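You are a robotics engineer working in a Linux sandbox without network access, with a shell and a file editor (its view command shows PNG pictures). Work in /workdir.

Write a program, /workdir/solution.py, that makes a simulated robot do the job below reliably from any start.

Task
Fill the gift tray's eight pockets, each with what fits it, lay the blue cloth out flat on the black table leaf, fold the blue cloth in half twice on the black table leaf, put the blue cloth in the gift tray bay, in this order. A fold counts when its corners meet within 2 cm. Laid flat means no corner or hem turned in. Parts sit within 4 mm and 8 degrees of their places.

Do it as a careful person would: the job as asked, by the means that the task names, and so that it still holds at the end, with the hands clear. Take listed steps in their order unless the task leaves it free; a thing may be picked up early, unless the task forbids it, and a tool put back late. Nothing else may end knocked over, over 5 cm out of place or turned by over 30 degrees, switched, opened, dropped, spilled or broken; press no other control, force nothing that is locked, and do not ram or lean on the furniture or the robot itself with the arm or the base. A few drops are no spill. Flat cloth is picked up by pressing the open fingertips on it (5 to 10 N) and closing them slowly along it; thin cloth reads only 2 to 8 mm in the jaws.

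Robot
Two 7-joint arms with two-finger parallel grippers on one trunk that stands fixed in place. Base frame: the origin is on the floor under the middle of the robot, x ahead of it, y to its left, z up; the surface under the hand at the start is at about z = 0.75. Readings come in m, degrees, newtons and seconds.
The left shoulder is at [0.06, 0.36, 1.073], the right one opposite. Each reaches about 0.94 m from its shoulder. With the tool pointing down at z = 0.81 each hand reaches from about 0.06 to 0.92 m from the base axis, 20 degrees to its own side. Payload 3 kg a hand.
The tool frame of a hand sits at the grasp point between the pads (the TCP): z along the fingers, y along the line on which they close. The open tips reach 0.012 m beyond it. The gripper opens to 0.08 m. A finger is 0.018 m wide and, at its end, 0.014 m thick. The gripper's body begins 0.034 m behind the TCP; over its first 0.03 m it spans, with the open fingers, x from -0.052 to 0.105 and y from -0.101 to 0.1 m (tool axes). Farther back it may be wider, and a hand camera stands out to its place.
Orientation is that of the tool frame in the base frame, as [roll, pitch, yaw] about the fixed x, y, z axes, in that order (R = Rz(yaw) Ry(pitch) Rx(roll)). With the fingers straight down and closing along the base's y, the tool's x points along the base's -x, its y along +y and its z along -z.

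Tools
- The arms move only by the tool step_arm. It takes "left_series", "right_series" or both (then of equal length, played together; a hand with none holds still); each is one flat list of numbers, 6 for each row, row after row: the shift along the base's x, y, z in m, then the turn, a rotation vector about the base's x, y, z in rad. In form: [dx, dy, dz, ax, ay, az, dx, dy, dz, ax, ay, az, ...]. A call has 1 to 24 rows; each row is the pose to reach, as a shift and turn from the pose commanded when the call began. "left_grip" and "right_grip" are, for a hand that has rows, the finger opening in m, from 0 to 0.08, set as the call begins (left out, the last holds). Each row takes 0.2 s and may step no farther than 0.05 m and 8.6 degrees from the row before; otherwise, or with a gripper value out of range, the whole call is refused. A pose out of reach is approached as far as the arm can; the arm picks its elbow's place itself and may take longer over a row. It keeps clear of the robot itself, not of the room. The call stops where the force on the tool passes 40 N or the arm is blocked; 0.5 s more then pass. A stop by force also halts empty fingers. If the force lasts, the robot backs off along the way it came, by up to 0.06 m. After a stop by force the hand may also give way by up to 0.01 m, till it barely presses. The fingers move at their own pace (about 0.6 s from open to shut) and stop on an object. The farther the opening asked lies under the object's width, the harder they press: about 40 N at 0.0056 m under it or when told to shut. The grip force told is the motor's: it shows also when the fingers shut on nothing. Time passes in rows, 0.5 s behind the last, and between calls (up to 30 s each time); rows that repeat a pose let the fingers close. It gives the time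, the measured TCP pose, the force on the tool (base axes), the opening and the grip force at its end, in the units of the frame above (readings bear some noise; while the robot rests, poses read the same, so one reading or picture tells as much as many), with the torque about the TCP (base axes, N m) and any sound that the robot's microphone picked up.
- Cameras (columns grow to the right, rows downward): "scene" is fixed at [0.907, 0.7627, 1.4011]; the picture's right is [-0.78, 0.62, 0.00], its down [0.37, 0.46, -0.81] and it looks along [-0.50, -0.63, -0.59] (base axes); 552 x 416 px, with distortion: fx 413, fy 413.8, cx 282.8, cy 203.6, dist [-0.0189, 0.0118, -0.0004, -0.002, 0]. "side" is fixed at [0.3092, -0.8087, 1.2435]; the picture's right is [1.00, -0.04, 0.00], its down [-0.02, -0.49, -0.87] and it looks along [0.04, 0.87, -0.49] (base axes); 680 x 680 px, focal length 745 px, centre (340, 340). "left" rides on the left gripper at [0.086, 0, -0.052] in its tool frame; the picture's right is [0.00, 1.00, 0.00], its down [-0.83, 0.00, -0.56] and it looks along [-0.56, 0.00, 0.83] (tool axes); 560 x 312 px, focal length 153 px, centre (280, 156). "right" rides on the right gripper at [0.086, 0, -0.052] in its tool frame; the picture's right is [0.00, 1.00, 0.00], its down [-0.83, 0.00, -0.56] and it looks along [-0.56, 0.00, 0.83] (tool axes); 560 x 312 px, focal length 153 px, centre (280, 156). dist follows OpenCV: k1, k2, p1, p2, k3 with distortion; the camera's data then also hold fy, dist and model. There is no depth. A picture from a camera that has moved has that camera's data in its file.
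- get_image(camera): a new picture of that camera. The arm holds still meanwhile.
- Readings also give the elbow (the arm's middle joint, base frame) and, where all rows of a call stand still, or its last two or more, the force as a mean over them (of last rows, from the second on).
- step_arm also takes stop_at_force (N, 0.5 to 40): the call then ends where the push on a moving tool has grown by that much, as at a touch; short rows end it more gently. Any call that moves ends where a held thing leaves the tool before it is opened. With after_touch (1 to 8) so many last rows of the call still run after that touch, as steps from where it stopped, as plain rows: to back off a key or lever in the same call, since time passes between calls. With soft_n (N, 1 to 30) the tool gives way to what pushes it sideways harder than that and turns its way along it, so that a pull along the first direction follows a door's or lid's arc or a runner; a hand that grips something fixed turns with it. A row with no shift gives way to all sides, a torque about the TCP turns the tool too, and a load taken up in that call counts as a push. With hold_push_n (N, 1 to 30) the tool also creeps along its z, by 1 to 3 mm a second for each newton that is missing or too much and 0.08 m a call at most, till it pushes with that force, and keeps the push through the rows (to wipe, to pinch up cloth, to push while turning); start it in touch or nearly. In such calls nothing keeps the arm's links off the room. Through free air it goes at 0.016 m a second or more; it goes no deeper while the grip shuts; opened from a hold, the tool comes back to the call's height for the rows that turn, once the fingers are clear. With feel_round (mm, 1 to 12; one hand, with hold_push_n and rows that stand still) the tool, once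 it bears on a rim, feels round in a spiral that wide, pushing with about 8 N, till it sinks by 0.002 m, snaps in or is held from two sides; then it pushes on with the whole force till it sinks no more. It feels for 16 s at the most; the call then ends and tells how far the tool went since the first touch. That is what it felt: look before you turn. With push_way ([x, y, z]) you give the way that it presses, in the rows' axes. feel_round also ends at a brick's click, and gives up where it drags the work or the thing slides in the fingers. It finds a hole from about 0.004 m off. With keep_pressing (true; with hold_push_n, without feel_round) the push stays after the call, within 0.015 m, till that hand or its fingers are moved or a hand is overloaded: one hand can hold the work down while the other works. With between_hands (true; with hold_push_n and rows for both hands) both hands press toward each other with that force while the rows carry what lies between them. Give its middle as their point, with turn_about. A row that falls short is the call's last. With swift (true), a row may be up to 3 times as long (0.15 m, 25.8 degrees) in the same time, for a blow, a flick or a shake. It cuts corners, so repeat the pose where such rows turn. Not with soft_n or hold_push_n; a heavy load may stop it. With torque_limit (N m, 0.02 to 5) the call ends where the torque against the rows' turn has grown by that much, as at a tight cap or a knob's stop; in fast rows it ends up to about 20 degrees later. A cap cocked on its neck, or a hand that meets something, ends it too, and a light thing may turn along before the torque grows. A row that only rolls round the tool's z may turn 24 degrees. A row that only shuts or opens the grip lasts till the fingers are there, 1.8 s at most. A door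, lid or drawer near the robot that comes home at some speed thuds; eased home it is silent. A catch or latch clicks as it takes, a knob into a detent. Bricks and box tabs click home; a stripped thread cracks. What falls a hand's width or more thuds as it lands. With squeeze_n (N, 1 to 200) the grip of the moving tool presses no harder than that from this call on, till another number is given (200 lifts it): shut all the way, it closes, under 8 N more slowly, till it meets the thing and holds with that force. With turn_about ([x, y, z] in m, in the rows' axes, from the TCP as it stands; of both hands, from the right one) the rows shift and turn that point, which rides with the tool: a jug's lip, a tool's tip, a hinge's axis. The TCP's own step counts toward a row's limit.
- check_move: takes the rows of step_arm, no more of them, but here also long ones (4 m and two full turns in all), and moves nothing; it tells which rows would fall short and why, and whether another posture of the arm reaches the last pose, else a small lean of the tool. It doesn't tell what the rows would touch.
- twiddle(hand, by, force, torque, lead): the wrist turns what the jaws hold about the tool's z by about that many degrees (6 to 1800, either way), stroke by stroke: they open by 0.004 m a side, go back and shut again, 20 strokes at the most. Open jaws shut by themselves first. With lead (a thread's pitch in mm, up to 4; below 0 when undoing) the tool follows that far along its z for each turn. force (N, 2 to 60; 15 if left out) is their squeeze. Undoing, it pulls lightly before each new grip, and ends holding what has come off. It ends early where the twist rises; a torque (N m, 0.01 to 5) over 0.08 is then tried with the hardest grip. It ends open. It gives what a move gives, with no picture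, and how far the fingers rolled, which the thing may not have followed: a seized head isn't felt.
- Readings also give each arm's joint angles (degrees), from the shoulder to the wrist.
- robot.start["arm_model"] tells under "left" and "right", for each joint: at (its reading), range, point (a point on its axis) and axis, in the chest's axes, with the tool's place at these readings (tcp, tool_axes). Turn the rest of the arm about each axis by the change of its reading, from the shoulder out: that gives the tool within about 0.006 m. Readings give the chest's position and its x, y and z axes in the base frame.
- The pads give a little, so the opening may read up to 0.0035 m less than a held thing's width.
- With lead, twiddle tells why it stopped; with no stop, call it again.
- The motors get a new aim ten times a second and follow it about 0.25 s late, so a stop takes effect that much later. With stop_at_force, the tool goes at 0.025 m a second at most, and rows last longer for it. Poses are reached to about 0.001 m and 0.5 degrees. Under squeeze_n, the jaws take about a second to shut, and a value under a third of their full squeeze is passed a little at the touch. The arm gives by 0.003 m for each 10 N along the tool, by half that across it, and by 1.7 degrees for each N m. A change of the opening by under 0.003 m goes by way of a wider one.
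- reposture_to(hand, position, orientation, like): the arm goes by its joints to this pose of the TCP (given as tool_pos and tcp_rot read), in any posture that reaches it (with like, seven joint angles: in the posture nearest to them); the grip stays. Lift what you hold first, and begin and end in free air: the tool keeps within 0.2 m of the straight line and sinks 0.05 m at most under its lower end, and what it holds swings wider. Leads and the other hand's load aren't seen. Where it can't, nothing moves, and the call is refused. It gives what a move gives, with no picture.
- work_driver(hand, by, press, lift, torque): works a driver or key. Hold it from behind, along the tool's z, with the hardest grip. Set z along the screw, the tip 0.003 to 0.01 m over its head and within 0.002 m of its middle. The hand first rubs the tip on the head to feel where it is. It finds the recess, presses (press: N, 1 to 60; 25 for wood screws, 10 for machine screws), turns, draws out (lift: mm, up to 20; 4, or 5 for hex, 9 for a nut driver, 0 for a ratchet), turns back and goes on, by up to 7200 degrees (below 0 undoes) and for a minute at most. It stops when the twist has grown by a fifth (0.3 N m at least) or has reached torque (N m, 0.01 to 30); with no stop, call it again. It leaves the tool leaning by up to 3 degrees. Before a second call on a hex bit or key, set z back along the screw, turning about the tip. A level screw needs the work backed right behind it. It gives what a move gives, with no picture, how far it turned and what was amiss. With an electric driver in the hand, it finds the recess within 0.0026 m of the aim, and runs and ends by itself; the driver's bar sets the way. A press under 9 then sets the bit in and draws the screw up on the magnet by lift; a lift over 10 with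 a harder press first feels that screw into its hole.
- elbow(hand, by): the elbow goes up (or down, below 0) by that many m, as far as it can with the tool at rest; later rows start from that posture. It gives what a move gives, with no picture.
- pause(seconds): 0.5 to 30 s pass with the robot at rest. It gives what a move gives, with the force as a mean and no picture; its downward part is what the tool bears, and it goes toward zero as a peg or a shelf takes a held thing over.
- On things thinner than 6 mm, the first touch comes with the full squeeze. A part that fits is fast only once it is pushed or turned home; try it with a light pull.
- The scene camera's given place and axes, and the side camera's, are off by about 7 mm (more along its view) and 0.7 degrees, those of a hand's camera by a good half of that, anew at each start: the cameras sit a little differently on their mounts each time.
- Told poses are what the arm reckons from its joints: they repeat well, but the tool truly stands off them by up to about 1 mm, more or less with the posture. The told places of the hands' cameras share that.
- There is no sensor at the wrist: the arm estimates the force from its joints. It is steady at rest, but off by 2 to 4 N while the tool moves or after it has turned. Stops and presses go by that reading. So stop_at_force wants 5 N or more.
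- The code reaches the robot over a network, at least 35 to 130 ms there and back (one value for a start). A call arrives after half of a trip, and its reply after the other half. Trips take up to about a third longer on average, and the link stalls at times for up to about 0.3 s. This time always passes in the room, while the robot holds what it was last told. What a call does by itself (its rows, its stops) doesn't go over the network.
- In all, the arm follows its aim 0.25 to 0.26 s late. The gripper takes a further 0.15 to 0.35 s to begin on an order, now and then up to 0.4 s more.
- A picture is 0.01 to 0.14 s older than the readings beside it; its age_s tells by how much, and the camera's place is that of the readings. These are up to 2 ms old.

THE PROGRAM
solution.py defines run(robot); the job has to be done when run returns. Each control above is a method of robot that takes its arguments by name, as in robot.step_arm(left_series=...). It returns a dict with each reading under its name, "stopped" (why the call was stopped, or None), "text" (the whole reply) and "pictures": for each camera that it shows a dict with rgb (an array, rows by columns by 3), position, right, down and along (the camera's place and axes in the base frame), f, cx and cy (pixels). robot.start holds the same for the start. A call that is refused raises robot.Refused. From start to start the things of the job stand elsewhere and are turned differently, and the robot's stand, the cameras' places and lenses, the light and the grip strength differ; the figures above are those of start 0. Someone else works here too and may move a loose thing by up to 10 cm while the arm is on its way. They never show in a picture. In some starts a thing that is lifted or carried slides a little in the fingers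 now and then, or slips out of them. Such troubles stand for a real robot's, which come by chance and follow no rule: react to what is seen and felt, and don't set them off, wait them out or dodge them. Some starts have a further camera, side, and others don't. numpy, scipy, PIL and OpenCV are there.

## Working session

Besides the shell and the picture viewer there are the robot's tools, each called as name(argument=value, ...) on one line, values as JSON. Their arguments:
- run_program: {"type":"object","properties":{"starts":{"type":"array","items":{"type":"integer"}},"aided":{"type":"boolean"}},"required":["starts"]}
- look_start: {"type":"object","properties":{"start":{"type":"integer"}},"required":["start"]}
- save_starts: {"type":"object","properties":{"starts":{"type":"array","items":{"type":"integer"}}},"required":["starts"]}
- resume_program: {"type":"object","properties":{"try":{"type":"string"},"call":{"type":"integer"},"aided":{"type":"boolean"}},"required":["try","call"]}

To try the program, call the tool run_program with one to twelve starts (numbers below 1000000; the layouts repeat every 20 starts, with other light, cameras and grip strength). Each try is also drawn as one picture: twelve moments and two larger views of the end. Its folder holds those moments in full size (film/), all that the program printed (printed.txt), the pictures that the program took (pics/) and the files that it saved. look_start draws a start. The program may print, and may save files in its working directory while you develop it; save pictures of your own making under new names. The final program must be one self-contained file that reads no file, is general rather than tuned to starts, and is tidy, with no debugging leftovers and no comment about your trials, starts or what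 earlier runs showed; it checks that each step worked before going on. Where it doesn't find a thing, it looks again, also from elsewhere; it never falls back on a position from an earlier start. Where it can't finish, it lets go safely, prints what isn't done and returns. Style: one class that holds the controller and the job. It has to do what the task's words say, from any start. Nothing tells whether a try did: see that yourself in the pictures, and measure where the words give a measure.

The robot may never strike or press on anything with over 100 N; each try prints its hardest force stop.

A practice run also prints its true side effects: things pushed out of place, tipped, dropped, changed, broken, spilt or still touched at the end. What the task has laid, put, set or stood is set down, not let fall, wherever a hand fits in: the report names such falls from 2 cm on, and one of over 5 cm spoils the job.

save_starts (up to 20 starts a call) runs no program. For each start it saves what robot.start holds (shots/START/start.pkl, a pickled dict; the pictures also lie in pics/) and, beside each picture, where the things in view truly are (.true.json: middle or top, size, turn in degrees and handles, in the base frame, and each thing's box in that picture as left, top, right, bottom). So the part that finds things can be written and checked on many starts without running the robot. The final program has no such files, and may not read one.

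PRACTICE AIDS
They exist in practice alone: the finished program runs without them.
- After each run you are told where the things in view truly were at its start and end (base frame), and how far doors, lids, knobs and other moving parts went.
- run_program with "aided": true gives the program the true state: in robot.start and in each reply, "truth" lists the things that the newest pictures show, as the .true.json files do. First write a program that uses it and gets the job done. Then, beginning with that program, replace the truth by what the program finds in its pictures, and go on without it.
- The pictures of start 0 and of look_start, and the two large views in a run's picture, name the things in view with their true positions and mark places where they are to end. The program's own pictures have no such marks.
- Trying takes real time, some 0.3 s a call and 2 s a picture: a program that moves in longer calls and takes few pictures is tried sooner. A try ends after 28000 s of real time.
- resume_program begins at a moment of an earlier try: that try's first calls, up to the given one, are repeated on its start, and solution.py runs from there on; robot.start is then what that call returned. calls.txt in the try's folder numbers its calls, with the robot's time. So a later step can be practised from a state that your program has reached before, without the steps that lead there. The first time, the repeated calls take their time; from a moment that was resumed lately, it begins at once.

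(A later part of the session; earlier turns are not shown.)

View /workdir/tmp/a.png

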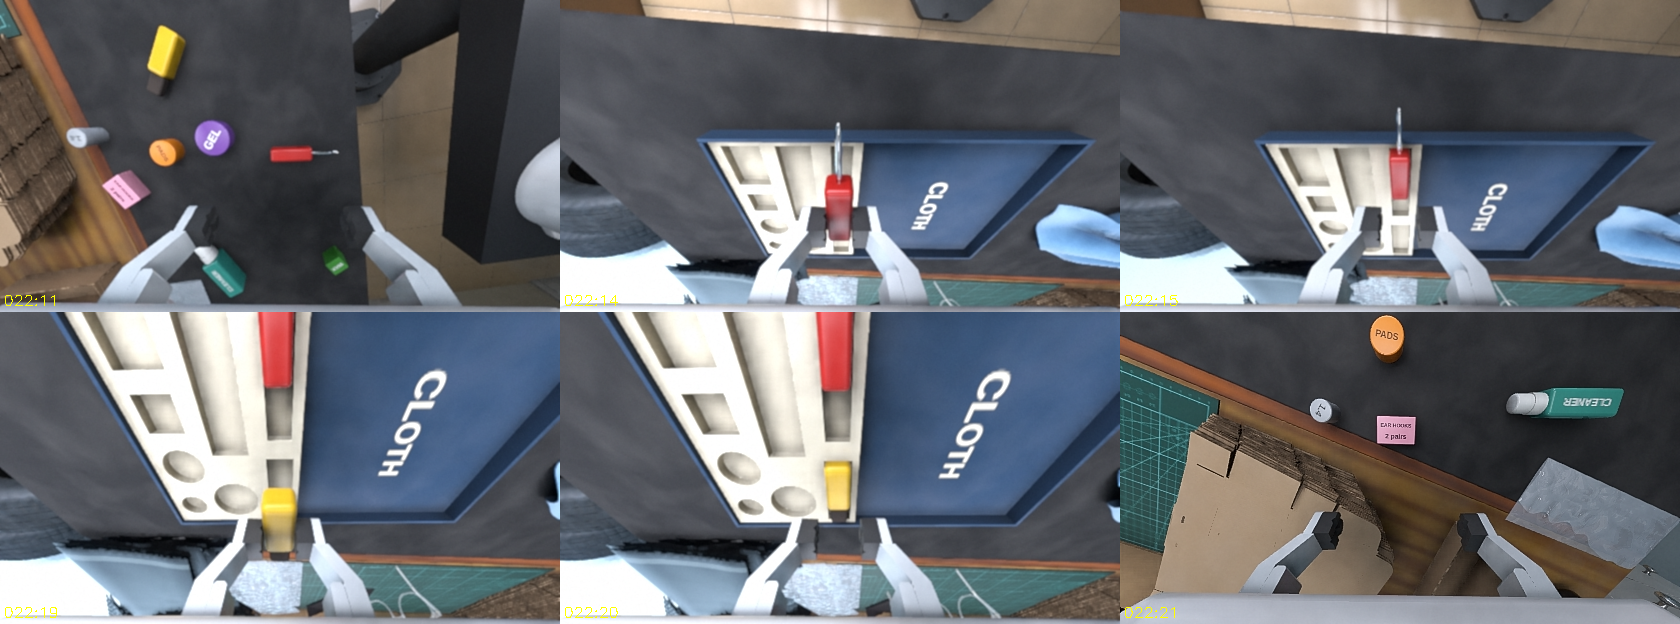

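View /workdir/tmp/b.png

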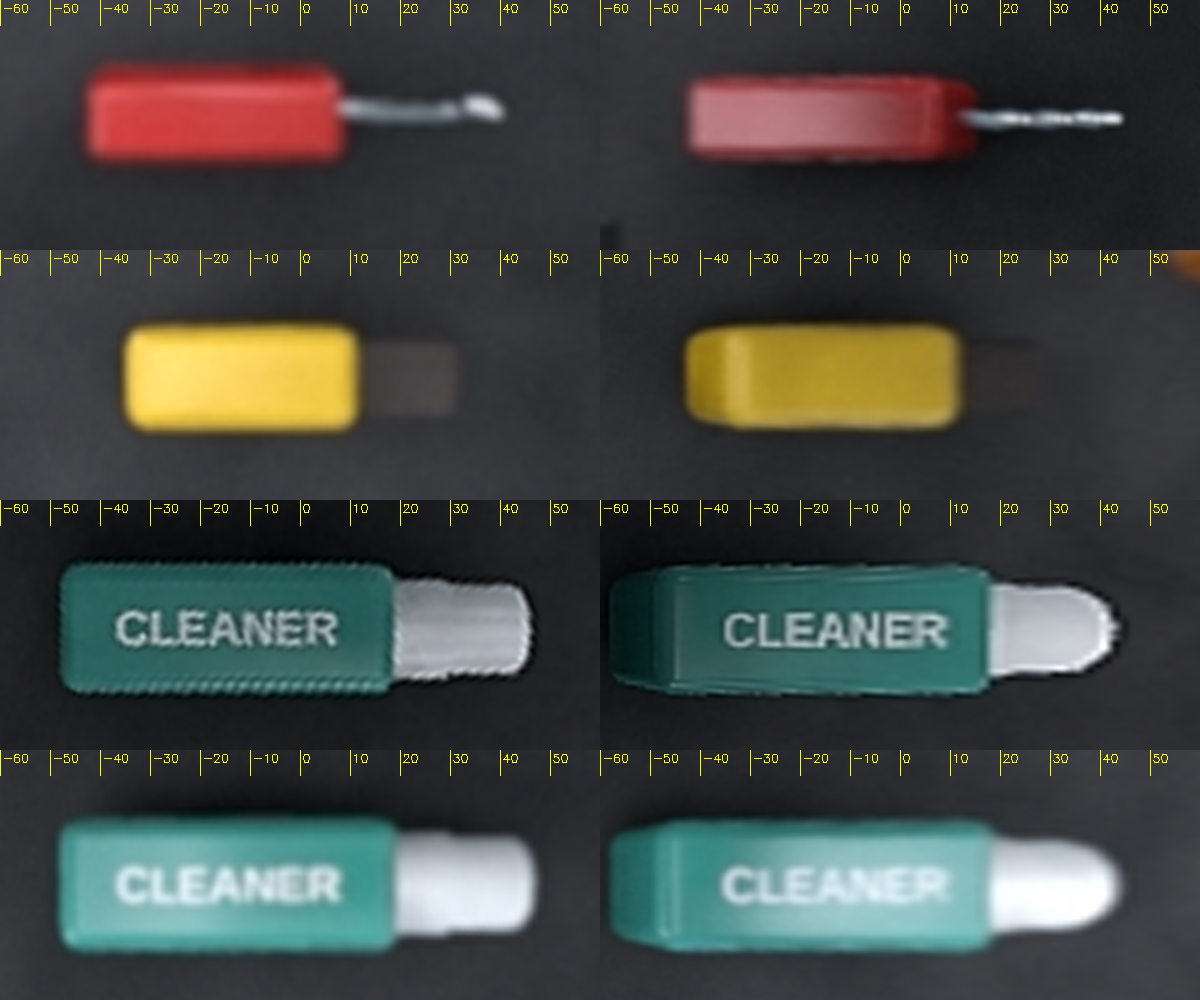

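```bash
cd /workdir && ls && wc -l src/*.py && cat src/a_head.py src/b_geom.py src/c_move.py
```

```text
__pycache__
build.py
core.py
dev0.py
devlog.py
ed.py
off.py
pics
runs
sh.py
shots
show.py
solution.py
src
start0
tmp
tools_a.py
zoom.py
zoom2.py
   72 src/a_head.py
   54 src/b_geom.py
   91 src/c_move.py
  199 src/d_see.py
  142 src/e_find.py
  212 src/f_parts.py
    8 src/z_run.py
  778 total
"""Packs the gift tray: eight parts into their pockets, then the cloth, folded twice, into the bay.

A hand's pose is (x, y, z, yaw, lean) in m and degrees. At yaw 0 and lean 0 the fingers point
down, close along y, and the hand's camera is on the robot's side; lean turns the hand about the
line on which the fingers close. A thing's pose is (x, y, z of its foot, yaw, pitch).
"""
from itertools import product
from types import SimpleNamespace as Record

import cv2
import numpy as np
from scipy import ndimage
from scipy.optimize import least_squares
from scipy.spatial.transform import Rotation

HANDS = ("left", "right")
SIDE = {"left": 1, "right": -1}
TABLE = 0.75
TIP = 0.012                   # the fingertips reach this far beyond the TCP
TRAVEL = TABLE + 0.1          # TCP height at which a held part clears all that lies on the leaf
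HOVER = np.array([0, 0, 0.04, 0, 0])
GRIP_DEPTH = 0.008            # how far the fingertips reach down a part's sides
LEANS = (0, 8, -8, 16, -16, 24)
LEAF = np.array([0.32, 1.28])

# The tray in its own frame: the bay lies toward +y, the foam insert toward -y.
TRAY = np.array([0.186, 0.284])
TRAY_FLOOR, FOAM_TOP, TRAY_RIM = 0.003, 0.013, 0.016
FOAM_X, FOAM_Y = 0.09, (-0.139, -0.021)
BAY, BAY_Y = np.array([0.176, 0.158]), 0.0585

# The parts in packing order, which keeps the fingers clear of those already packed.
# body: the coloured block or pot that is gripped; nose: what stands out from its +x end;
# turns: in how many ways it fits its pocket (0: round); jaws: the hand's yaws in the tray's frame
# that leave room for the fingers; colour: ranges of hue, saturation, and brightness over the leaf's.
PARTS = {
    "mini driver": Record(body=(0.050, 0.016, 0.016), nose=(0.034, 0.004), turns=2,
                          pocket=(-0.042, -0.037), jaws=(0,), colour=((-10, 11), (0.38, 1), (1.2, 2.2))),
    "lens brush": Record(body=(0.046, 0.020, 0.018), nose=(0.022, 0.015), turns=2,
                         pocket=(0.051, -0.037), jaws=(0,), colour=((40, 66), (0.35, 1), (1.8, 2.8))),
    "hook box": Record(body=(0.040, 0.028, 0.018), nose=None, turns=2,
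                       pocket=(-0.064, -0.116), jaws=(0, 90), colour=((-60, -5), (0.08, 0.45), (1.6, 3))),
    "wax cube": Record(body=(0.024, 0.024, 0.022), nose=None, turns=4,
                       pocket=(-0.018, -0.116), jaws=(0,), colour=((88, 138), (0.25, 1), (1.1, 2))),
    "screw vial": Record(body=(0.022, 0.022, 0.026), nose=None, turns=0,
                         pocket=(0.068, -0.121), jaws=(0, 90), colour=((0, 360), (0, 0.2), (1.7, 2.4))),
    "pad pot": Record(body=(0.031, 0.031, 0.020), nose=None, turns=0,
                      pocket=(0.024, -0.115), jaws=(0,), colour=((20, 39), (0.35, 1), (2.3, 3.3))),
    "gel pot": Record(body=(0.040, 0.040, 0.022), nose=None, turns=0,
                      pocket=(0.062, -0.079), jaws=(90,), colour=((243, 298), (0.15, 1), (1.3, 2.2))),
    "cleaner bottle": Record(body=(0.068, 0.026, 0.026), nose=(0.028, 0.02), turns=2,
                             pocket=(-0.036, -0.075), jaws=(0,), colour=((148, 184), (0.22, 1), (1.3, 2.2))),
}
CLOTH_COLOUR = ((190, 226), (0.16, 0.8), (1.2, 2))
TRAY_COLOUR = ((195, 230), (0.2, 1), (0.6, 1))
FOAM_COLOUR = ((0, 360), (0, 0.28), (1.9, 2.8))


class GiftTrayPacker:
    """Drives both arms, reads the hands' cameras and does the job."""

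    def __init__(self, robot):
        self.robot = robot
        self.reading = robot.pause(seconds=0.5)
        self.ordered = {hand: self.measured(hand) for hand in HANDS}
        self.pose = {hand: np.r_[self.ordered[hand][0], 0, 0] for hand in HANDS}
        self.mount = {hand: np.zeros(6) for hand in HANDS}
        self.leaf = None
        self.tray = None
        self.seen = {}
        self.packed = set()

    # ------------------------------------------------------------------ geometry

    @staticmethod
    def wrap(angle, about=0.0, period=360.0):
        return (angle - about + period / 2) % period - period / 2 + about

    @staticmethod
    def heading(yaw):
        return np.array([np.cos(np.radians(yaw)), np.sin(np.radians(yaw))])

    @staticmethod
    def bearing(vector):
        return np.degrees(np.arctan2(vector[1], vector[0]))

    @staticmethod
    def axes(pose):
        """The rotation matrix of a thing's pose."""
        (cy, cp), (sy, sp) = np.cos(np.radians(pose[3:5])), np.sin(np.radians(pose[3:5]))
        return np.array([[cy * cp, -sy, cy * sp], [sy * cp, cy, sy * sp], [-sp, 0, cp]])

    def tool_turn(self, pose):
        return Rotation.from_matrix(self.axes(pose) * [-1, 1, -1])

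    def to_base(self, pose, points):
        return np.asarray(points) @ self.axes(pose).T + pose[:3]

    def to_own(self, pose, points):
        return (np.asarray(points) - pose[:3]) @ self.axes(pose)

    @staticmethod
    def at_height(pose, z):
        return np.r_[pose[:2], z, pose[3:]]

    @staticmethod
    def box(xs, ys, zs):
        return np.array(list(product(xs, ys, zs)))

    @staticmethod
    def shoulder(hand):
        return np.array([0.06, 0.36 * SIDE[hand], 1.073])

    def hand_pose(self, hand, point, yaw, lean=0.0):
        """The pose with its yaw brought into the range of the wrist."""
        outward = self.bearing(np.asarray(point[:2]) - self.shoulder(hand)[:2])
        return np.r_[point, self.wrap(yaw, outward + 45), lean]

    def strain(self, hand, pose):
        """0 where the arm is at ease, growing toward 1 at the end of its reach or wrist turn."""
        way = pose[:3] - self.shoulder(hand)
        own = way @ self.axes(pose)
        wrist = np.hypot(np.hypot(*own[:2]) - 0.088, own[2] + 0.207)
        twist = abs(pose[3] - self.bearing(way) - 45)
        return max(0, (0.225 - wrist) / 0.04, (wrist - 0.66) / 0.035, (twist - 150) / 14)

    # ------------------------------------------------------------------ motion

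    def measured(self, hand):
        return (np.array(self.reading[hand + "_tool_pos"]),
                Rotation.from_euler("xyz", self.reading[hand + "_tcp_rot"], degrees=True))

    def gap(self, hand):
        return self.reading[hand + "_finger_gap"]

    def move(self, ways, step=0.045, grip=None, rest=0, **options):
        """Takes each hand through its list of poses, all together. Tells whether it got through."""
        rows = {hand: [self.pose[hand]] for hand in ways}
        for goals in zip(*ways.values()):
            spans = [goal - rows[hand][-1] for hand, goal in zip(ways, goals)]
            count = max(max(np.linalg.norm(s[:3]) / step, np.linalg.norm(s[3:]) / 7, 1) for s in spans)
            for hand, goal in zip(ways, goals):
                rows[hand] += list(np.linspace(rows[hand][-1], goal, int(np.ceil(count)) + 1)[1:])
        rows = {hand: poses[1:] + poses[-1:] * rest for hand, poses in rows.items()}
        for first in range(0, max(map(len, rows.values())), 24):
            if not self.send({hand: poses[first:first + 24] for hand, poses in rows.items()}, grip, options):
                return False
        return True

    def send(self, rows, grip, options):
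        """One call of step_arm; keeps track of the pose that the robot counts the next rows from."""
        call, ends = dict(options), {}
        for hand, poses in rows.items():
            place, turn = self.ordered[hand]
            shifts = [np.r_[p[:3] - place, (self.tool_turn(p) * turn.inv()).as_rotvec()] for p in poses]
            call[hand + "_series"] = np.ravel(shifts).tolist()
            ends[hand] = np.array(poses[-1])
            if grip is not None:
                call[hand + "_grip"] = float(grip)
        self.reading = self.robot.step_arm(**call)
        stopped = bool(self.reading["stopped"])
        for hand, end in ends.items():
            place, turn = self.measured(hand)
            if (self.tool_turn(end) * turn.inv()).magnitude() > 0.025:
                yaw, lean, _ = Rotation.from_matrix(turn.as_matrix() * [-1, 1, -1]).as_euler("ZYX", degrees=True)
                end[3:] = self.wrap(yaw, end[3]), lean
            if stopped or "hold_push_n" in options or np.linalg.norm(place - end[:3]) > 0.003:
                end[:3] = place
            self.pose[hand], self.ordered[hand] = end, (end[:3].copy(), self.tool_turn(end))
        return not stopped

    def go(self, hand, *poses, **options):
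        return self.move({hand: poses or [self.pose[hand]]}, **options)

    def travel(self, goals, **options):
        """Up, across around the shoulder, and down to each hand's goal."""
        ways = {}
        for hand, goal in goals.items():
            start, end = (self.at_height(p, max(p[2], TRAVEL)) for p in (self.pose[hand], goal))
            middle = (start + end) / 2
            if np.linalg.norm(end[:2] - start[:2]) > 0.15:
                middle[:2] = self.in_reach(hand, middle[:2])
            ways[hand] = [start, middle, end, goal]
        if not self.move(ways, **options):
            return False
        return all(np.linalg.norm(self.pose[hand][:3] - goal[:3]) < 0.01 for hand, goal in goals.items())

    def settle(self, hand, goal):
        """Goes to the pose and takes out what error the joints tell."""
        self.go(hand, goal, step=0.015)
        for _ in range(3):
            place, turn = self.measured(hand)
            error = np.r_[goal[:3] - place, (self.tool_turn(goal) * turn.inv()).as_rotvec(degrees=True)[2], 0]
            if np.linalg.norm(error[:3]) < 0.0004 and abs(error[3]) < 0.25:
                break
            self.go(hand, self.pose[hand] + np.clip(error, -1, 1), step=0.015)

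    def in_reach(self, hand, spot):
        way = spot - self.shoulder(hand)[:2]
        return spot + way * (np.clip(np.linalg.norm(way), 0.32, 0.77) / np.linalg.norm(way) - 1)

    def lookout(self, hand, spot, height, yaw=0.0):
        """A pose from which the camera sees the spot on the table from about that height."""
        point = self.in_reach(hand, np.asarray(spot[:2]) + 0.063 * self.heading(yaw))
        return self.hand_pose(hand, np.r_[point, TABLE + height - 0.078], yaw, 20)

    def park(self, hand):
        """Puts the hand aside, with its elbow up."""
        goal = np.array([0.38, 0.58 * SIDE[hand], TABLE + 0.28, 0, 0])
        if np.abs(self.pose[hand] - goal).max() > 0.01:
            self.travel({hand: goal})
        if abs(self.reading[hand + "_joint angles"][2]) > 55:
            self.reading = self.robot.elbow(hand=hand, by=0.3)

    def make_room(self, hand):
        self.park("left" if hand == "right" else "right")
```

```bash
cd /workdir && cat src/d_see.py src/e_find.py
```

```text
    # ------------------------------------------------------------------ pictures

    def look(self, hand):
        """A picture from the hand, with its colours scaled so that the black leaf reads (1, 1, 1)."""
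        picture = self.robot.get_image(camera=hand)["pictures"][hand]
        rgb = np.asarray(picture["rgb"], np.float32)
        sample = cv2.blur(rgb, (5, 5))[:200:3, ::3].reshape(-1, 3)
        grey = sample[np.ptp(sample, axis=1) <= 0.25 * sample.max(1)]
        level = grey.sum(1)
        rgb = rgb / np.maximum(grey[level <= 1.6 * np.percentile(level, 25)].mean(0), 1)
        return Record(hand=hand, rgb=rgb, hsv=cv2.cvtColor(cv2.GaussianBlur(rgb, (0, 0), 0.7), cv2.COLOR_RGB2HSV),
                      axes=np.c_[picture["right"], picture["down"], picture["along"]],
                      place=np.array(picture["position"]), f=picture["f"],
                      centre=np.array([picture["cx"], picture["cy"]]) - 0.5,
                      tool=self.measured(hand), gap=self.gap(hand))

    def camera(self, view):
        """The camera's axes and place, corrected for the way that it sits on its mount."""
        mount = self.mount[view.hand]
        return view.axes @ cv2.Rodrigues(np.radians(mount[:3]))[0], view.place + view.axes @ mount[3:]

    def project(self, view, points):
        axes, place = self.camera(view)
        own = (points - place) @ axes
        return own[..., :2] / np.maximum(own[..., 2:], 0.005) * view.f + view.centre

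    def shade(self, view, solids=()):
        """The pixels that the gripper or one of the convex solids covers."""
        place, turn = view.tool
        finger = np.r_[self.box((-0.011, 0.011), (0, 0.015), (TIP,)), self.box((-0.012, 0.012), (0, 0.03), (-0.04,))]
        gripper = [(finger + [0, view.gap / 2, 0]) * [1, side, 1] for side in (-1, 1)]
        gripper.append(self.box((-0.03, 0.03), (-0.11, 0.11), (-0.036, -0.06)))
        mask = np.zeros(view.rgb.shape[:2], np.uint8)
        for solid in [turn.apply(piece) + place for piece in gripper] + list(solids):
            cv2.fillConvexPoly(mask, cv2.convexHull(self.project(view, solid).round().astype(np.int32)), 1)
        return cv2.dilate(mask, np.ones((5, 5), np.uint8))

    @staticmethod
    def likeness(view, colour):
        """From 0 to 1 for each pixel: how well it has the colour."""
        (hue0, hue1), (sat0, sat1), (dim, bright) = colour
        hue, sat, value = cv2.split(view.hsv)
        fits = ((hue - hue0) % 360 <= hue1 - hue0) & (sat >= sat0) & (sat <= sat1)
        return fits * np.clip((value - dim) / (bright - dim), 0, 1)

    @staticmethod
    def bare(view):
        """The pixels that look like the black leaf."""
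        return (view.hsv[..., 2] < 1.7) & (view.hsv[..., 1] < 0.3)

    @staticmethod
    def grid(centre, size, cell):
        """The spots of a map of the table; x runs down its rows, y along them."""
        xs, ys = (c + cell * np.arange(-(s / 2 // cell), s / 2 // cell + 1) for c, s in zip(centre, size))
        return np.dstack(np.meshgrid(xs, ys, indexing="ij"))

    def chart(self, view, image, spots, z, unseen=0.0):
        """Redraws an image of the view as a map of the level z."""
        pixels = self.project(view, np.dstack([spots, np.full(spots.shape[:2], z)])).astype(np.float32)
        image = image.astype(np.float32)
        image[self.shade(view) > 0] = unseen
        return cv2.remap(image, pixels, None, cv2.INTER_LINEAR, borderValue=unseen)

    def outside(self, spots, centre, size, yaw=0.0):
        """How far each spot lies outside the rectangle; below 0 within it."""
        own = (spots - centre[:2]) @ np.c_[self.heading(yaw), self.heading(yaw + 90)]
        return (np.abs(own) - np.asarray(size[:2]) / 2).max(-1)

    @staticmethod
    def contrast(chart, within, around):
        """For each spot of a map: its mean within a shape set there, less its mean around the shape."""
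        kernel = within / within.sum() - around / around.sum()
        return cv2.filter2D(chart, -1, kernel.astype(np.float32), borderType=cv2.BORDER_CONSTANT)

    # ------------------------------------------------------------------ fitting outlines

    def body(self, name):
        """Points that span the part's body, in its own frame."""
        length, width, height = PARTS[name].body
        if PARTS[name].turns:
            return self.box((-length / 2, length / 2), (-width / 2, width / 2), (0, height))
        return np.array([np.r_[self.heading(a) * width / 2, z] for a in range(0, 360, 12) for z in (0, height)])

    def nose(self, name):
        length, _, height = PARTS[name].body
        reach, thick = PARTS[name].nose
        return self.box((0, reach), (-thick / 2, thick / 2), (-thick / 2, thick / 2)) + [length / 2, 0, height / 2]

    def solids(self, name, pose):
        pieces = [self.body(name)] + ([self.nose(name)] if PARTS[name].nose else [])
        return [self.to_base(pose, piece) for piece in pieces]

    @staticmethod
    def along(corners, spacing):
        """Evenly spaced points on a closed polygon, and the polygon's direction at each."""
        sides = np.roll(corners, -1, 0) - corners
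        lengths = np.linalg.norm(sides, axis=1)
        marks = np.arange(spacing / 2, lengths.sum(), spacing)
        which = np.searchsorted(np.cumsum(lengths), marks)
        ways = sides[which] / lengths[which, None]
        return corners[which] + ways * (marks - (np.cumsum(lengths) - lengths)[which])[:, None], ways

    def part_outline(self, name, pose, view):
        """The silhouette of the part's body: points, directions, and the solids that may hide them."""
        body = self.body(name)
        pixels = self.project(view, self.to_base(pose, body)).astype(np.float32)
        hull = cv2.convexHull(pixels, clockwise=True, returnPoints=False).ravel()
        return *self.along(body[hull], 0.0015), self.solids(name, pose)[1:]

    def tray_outline(self, pose, view, held=()):
        """The rims of the foam and its pockets: points, directions, and the solids that may hide them."""
        foam = self.box((-FOAM_X, FOAM_X), FOAM_Y, (FOAM_TOP,))[[0, 2, 3, 1]]
        points, ways = self.along(foam, 0.004)
        eye = self.to_own(pose, self.camera(view)[1])
        behind_wall = (np.cross(ways, eye - points)[:, 2] < 0) & (ways[:, 0] > -0.5)
        points[behind_wall, 2] = TRAY_RIM
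        rims, solids = [(points, ways)], list(held)
        for name, part in PARTS.items():
            x, y = (part.body[0] + (part.nose or (0,))[0]) / 2 + 0.001, part.body[1] / 2 + 0.001
            middle = np.r_[part.pocket, 0]
            if name in self.packed:
                solids.append(self.to_base(pose, self.box((-x, x), (-y, y), (FOAM_TOP, TRAY_FLOOR + part.body[2])) + middle))
            elif part.turns:
                rims.append(self.along(self.box((-x, x), (-y, y), (FOAM_TOP,))[[0, 1, 3, 2]] + middle, 0.004))
            else:
                ring = np.array([np.r_[self.heading(-a) * x, FOAM_TOP] for a in range(0, 360, 10)])
                rims.append(self.along(ring + middle, 0.004))
        return *(np.vstack(column) for column in zip(*rims)), solids

    def find_edges(self, view, pose, outline, reach, bright):
        """Looks for an edge across the outline at each of its points, up to reach pixels away.

        The thing lies to the left of its outline. It is brighter than what is beside it, or else
        is told from that by its colour.
        """
        points, ways, solids = outline(pose, view)
        pixels = self.project(view, self.to_base(pose, points))
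        shown = ndimage.map_coordinates(self.shade(view, solids), pixels.T[::-1], order=0, cval=1) == 0
        points, ways, pixels = points[shown], ways[shown], pixels[shown]
        if len(points) < 8:
            return None
        tangents = self.project(view, self.to_base(pose, points + 1e-4 * ways)) - pixels
        normals = tangents[:, ::-1] * [-1, 1] / np.maximum(np.linalg.norm(tangents, axis=1), 1e-9)[:, None]
        offsets = np.arange(-reach - 0.75, reach + 0.76, 0.125)
        lines = (pixels[:, None] + normals[:, None] * offsets[:, None]).astype(np.float32)
        profiles = cv2.remap(cv2.GaussianBlur(view.rgb, (0, 0), 0.5), lines, None, cv2.INTER_CUBIC,
                             borderMode=cv2.BORDER_REPLICATE)
        if bright:
            tint = np.tile([1.0, 1.0, 0.0], (len(points), 1))
        else:
            tint = np.median(profiles[:, 0], axis=0) - profiles[:, -4:].mean(1)
        levels = np.einsum("ijk,ik->ij", profiles, tint / np.maximum(np.linalg.norm(tint, axis=1), 1e-6)[:, None])
        drops, offsets = levels[:, :-12] - levels[:, 12:], offsets[6:-6]
        best = (drops * np.exp(-(offsets / reach) ** 2 / (2 if reach > 3 else 20))).argmax(1)
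        found = (drops.max(1) > 0.12) & (np.abs(offsets[best]) < reach)
        return Record(view=view, points=points[found], normals=normals[found], count=len(points),
                      pixels=(pixels + normals * offsets[best, None])[found])

    def fit(self, views, outline, pose, play, reaches=(5, 3, 2), bright=False, mount_play=None, seeds=None):
        """Moves the outline onto the edges in the views; with mount_play, the camera on its mount too.

        play tells how far the pose may be off, along and about the thing's own axes; seeds tell
        where the thing seems to be in each view. Returns the pose and the share of the outline
        that lies on an edge in the worst view.
        """
        hand, start, share = views[0].hand, np.array(pose, float), 0.0
        play = np.r_[play, np.zeros(6) if mount_play is None else mount_play]
        mount, free = self.mount[hand].copy(), np.flatnonzero(play)

        def apply(values):
            change = np.zeros(11)
            change[free] = values * play[free]
            self.mount[hand] = mount + change[5:]
            return np.r_[self.to_base(start, change[:3]), start[3:] + change[3:5]]

        def misses(values, matches):
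            at = apply(values)
            return [((self.project(m.view, self.to_base(at, m.points)) - m.pixels) * m.normals).sum(1) for m in matches]

        values = np.zeros(len(free))
        for reach in reaches:
            poses, seeds = seeds or [apply(values)] * len(views), None
            matches = [self.find_edges(view, at, outline, reach, bright) for view, at in zip(views, poses)]
            matches = [match for match in matches if match]
            if not matches:
                return apply(0 * values), 0.0
            values = least_squares(lambda v: np.concatenate(misses(v, matches) + [np.tile(v / 4, 16)]), values,
                                   loss="cauchy", f_scale=reach / 3).x
            share = min((np.abs(miss) < 1.2).sum() / m.count for miss, m in zip(misses(values, matches), matches))
        return apply(values), share

    def fit_part(self, name, views, pose, play=None, **options):
        play = (0.01, 0.01, 0, 10 * bool(PARTS[name].turns), 0) if play is None else play
        return self.fit(views, lambda at, view: self.part_outline(name, at, view), pose, play, **options)

    def fit_tray(self, views, pose, held=(), **options):
        return self.fit(views, lambda at, view: self.tray_outline(at, view, held), pose, (0.01, 0.01, 0, 4, 0),
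                        bright=True, **options)

    # ------------------------------------------------------------------ finding things

    def spot_leaf(self, views):
        """The middle of the black leaf."""
        spots = self.grid((0.5, 0), (0.76, 1.8), 0.004)
        dark = np.where(spots[..., 1] > 0, *(self.chart(view, self.bare(view), spots, TABLE, 0.5) for view in views))
        out = self.outside(self.grid((0, 0), LEAF + 0.06, 0.004), np.zeros(2), LEAF)
        score = self.contrast(dark, (out < 0) & (out > -0.03), out > 0)
        return spots.reshape(-1, 2)[score.argmax()] if score.max() > 0.25 else None

    def spot_tray(self, view, near=None):
        """The tray's pose from one picture: anywhere on the leaf, or close to the pose near."""
        if near is None:
            spots, yaws, least = self.grid((self.leaf[0], view.place[1]), (0.6, 1.1), 0.004), range(-180, 180, 4), 0.8
        else:
            spots, yaws, least = self.grid(near[:2], (0.44, 0.44), 0.004), [near[3]], 0.3
        foam, blue = (self.chart(view, self.likeness(view, colour), spots, TABLE + FOAM_TOP)
                      for colour in (FOAM_COLOUR, TRAY_COLOUR))
        window, best = self.grid((0, 0), (0.38, 0.38), 0.004), (least, None)
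        for yaw in yaws:
            out = self.outside(window, np.zeros(2), TRAY, yaw)
            bay = window @ self.heading(yaw + 90) > FOAM_Y[1]
            ring = (out > 0.002) & (out < 0.02)
            score = self.contrast(foam, (out < -0.002) & ~bay, ring | (out < 0) & bay)
            score += self.contrast(blue, (out < 0) & bay, ring | (out < 0) & ~bay)
            if score.max() > best[0]:
                best = score.max(), np.r_[spots.reshape(-1, 2)[score.argmax()], TABLE, yaw, 0]
        return None if best[1] is None else self.fit_tray([view], best[1], reaches=(4, 3, 2))[0]

    def spot_part(self, name, view, centre, size):
        """The likeliest pose of the part within that area, and a score from 0 to 1."""
        part, spots = PARTS[name], self.grid(centre, size, 0.002)
        z = TABLE + 0.9 * part.body[2]
        chart = self.chart(view, self.likeness(view, part.colour), spots, z)
        chart = cv2.morphologyEx(chart, cv2.MORPH_CLOSE, np.ones((5, 5), np.uint8))
        window, best = self.grid((0, 0), (0.1, 0.1), 0.002), (-1, None)
        for yaw in np.arange(0, 360 / part.turns, 7.5) if part.turns else [0]:
            if part.turns:
                out = self.outside(window, np.zeros(2), part.body, yaw)
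            else:
                out = np.linalg.norm(window, axis=2) - part.body[0] / 2
            score = self.contrast(chart, out < 0, (out > 0.002) & (out < 0.01))
            if name == "screw vial":
                score -= self.near_bottle(view, spots, z)
            if score.max() > best[0]:
                best = score.max(), np.r_[spots.reshape(-1, 2)[score.argmax()], TABLE, yaw, 0]
        return best[1], best[0]

    def near_bottle(self, view, spots, z):
        """A penalty for grey things that join the bottle: its cap looks much like the vial."""
        bottle = self.chart(view, self.likeness(view, PARTS["cleaner bottle"].colour), spots, z) > 0.5
        return 0.4 * ndimage.binary_dilation(ndimage.binary_opening(bottle, iterations=2), np.ones((3, 3)), 9)

    def point_nose(self, name, pose, views):
        """The pose, turned round if the part's nose is at the other end."""
        if not PARTS[name].nose:
            return pose
        (length, _, height), (reach, thick) = PARTS[name].body, PARTS[name].nose
        xs, z = length / 2 + reach * np.linspace(0.3, 0.85, 12), [(height + thick) / 2]
        strips = [self.box(xs, ys, z) for ys in (thick * np.linspace(-0.3, 0.3, 7),
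                                                thick / 2 + np.linspace(0.003, 0.008, 7),
                                                -thick / 2 - np.linspace(0.003, 0.008, 7))]

        def stands_out(at):
            total = 0
            for view in views:
                pixels = self.project(view, self.to_base(at, np.array(strips))).astype(np.float32)
                on, *beside = np.median(cv2.remap(view.rgb, pixels, None, cv2.INTER_LINEAR), axis=1)
                if name == "lens brush":
                    steps = [abs((on - off).mean()) + 3 * np.ptp(on - off) for off in beside]
                    total += min(steps) - 2 * max(0, on.max() - 1.7) - 3 * max(0, np.ptp(on) - 0.4)
                else:
                    total += on.min() - np.mean([off.min() for off in beside])
            return total

        return max((pose, pose + [0, 0, 0, 180, 0]), key=stands_out)

    def find_leaf_and_tray(self):
        for x, height in ((0.5, 0.45), (0.4, 0.5), (0.6, 0.4)):
            self.travel({hand: self.lookout(hand, (x, 0.3 * SIDE[hand]), height) for hand in HANDS}, grip=0.08)
            views = [self.look(hand) for hand in HANDS]
            self.leaf = self.spot_leaf(views)
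            if self.leaf is not None:
                self.tray = self.spot_tray(views[1])
                return self.find_tray()
        raise RuntimeError("the black table leaf was not found")

    def find_tray(self):
        """Looks for the tray from above where it was, then from elsewhere."""
        spots = [(self.leaf[0], y) for y in (-0.35, -0.1, -0.55, 0.15)]
        for spot in spots if self.tray is None else [self.tray[:2]] + spots:
            self.travel({"right": self.lookout("right", spot, 0.28)})
            pose = self.spot_tray(self.look("right"))
            if pose is not None:
                self.tray = pose
                return
        raise RuntimeError("the gift tray was not found")

    def calibrate_right(self):
        """Learns how the right camera sits on its mount from views of the foam from all round."""
        for _ in range(3):
            middle, views = self.to_base(self.tray, [0, np.mean(FOAM_Y), 0])[:2], []
            for yaw, aside, z in ((0, 0.1, 0.11), (-75, 0, 0.08), (0, -0.1, 0.11), (105, 0, 0.08)):
                spot = middle + 0.03 * self.heading(yaw) + [0, aside]
                point = self.in_reach("right", spot)
                lean = 20 * (yaw == 0 and np.linalg.norm(point - spot) > 0.005)
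                self.go("right", self.hand_pose("right", np.r_[point, TABLE + z], yaw, lean), rest=1)
                views.append(self.look("right"))
            seeds = [self.spot_tray(view, self.tray) for view in views]
            if all(seed is not None for seed in seeds):
                pose, share = self.fit_tray(views, self.tray, reaches=(3, 3, 2), seeds=seeds,
                                            mount_play=[0.5] * 3 + [0.005] * 3)
                if share > 0.7:
                    self.tray = pose
                    return
            self.mount["right"] = np.zeros(6)
            self.find_tray()
        raise RuntimeError("the pockets could not be measured")

    def calibrate_left(self, name, pose):
        """Learns the left camera's offset on its mount from two opposite views of a part."""
        views = []
        for yaw in (-90, 90):
            self.travel({"left": self.lookout("left", pose, 0.18, yaw)})
            views.append(self.look("left"))
        seeds = [self.spot_part(name, view, pose[:2], (0.12, 0.12))[0] for view in views]
        seeds = [np.r_[seed[:3], self.wrap(seed[3], pose[3], 360 / (PARTS[name].turns or 360)), 0] for seed in seeds]
        _, share = self.fit_part(name, views, pose, seeds=seeds, mount_play=[0, 0, 0, 0.005, 0.005, 0.003])
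        if share < 0.6:
            self.mount["left"] = np.zeros(6)

    def survey(self, attempt=0):
        """Looks over the whole leaf with both hands and notes where each part seems to be."""
        x, height = self.leaf[0] + (0, 0.06, -0.06)[attempt % 3], (0.34, 0.3, 0.38)[attempt % 3]
        best = dict.fromkeys(PARTS, (None, 0.3))
        for ys in ((0.16, -0.36), (0.44, -0.1)):
            self.travel({hand: self.lookout(hand, (x, y + self.leaf[1]), height) for hand, y in zip(HANDS, ys)}, grip=0.08)
            for view, name in product([self.look(hand) for hand in HANDS], PARTS):
                found = self.spot_part(name, view, (self.leaf[0] + 0.04, view.place[1]), (0.46, 0.48))
                best[name] = max(best[name], found, key=lambda candidate: candidate[1])
        self.seen = {name: pose for name, (pose, _) in best.items() if pose is not None}
```

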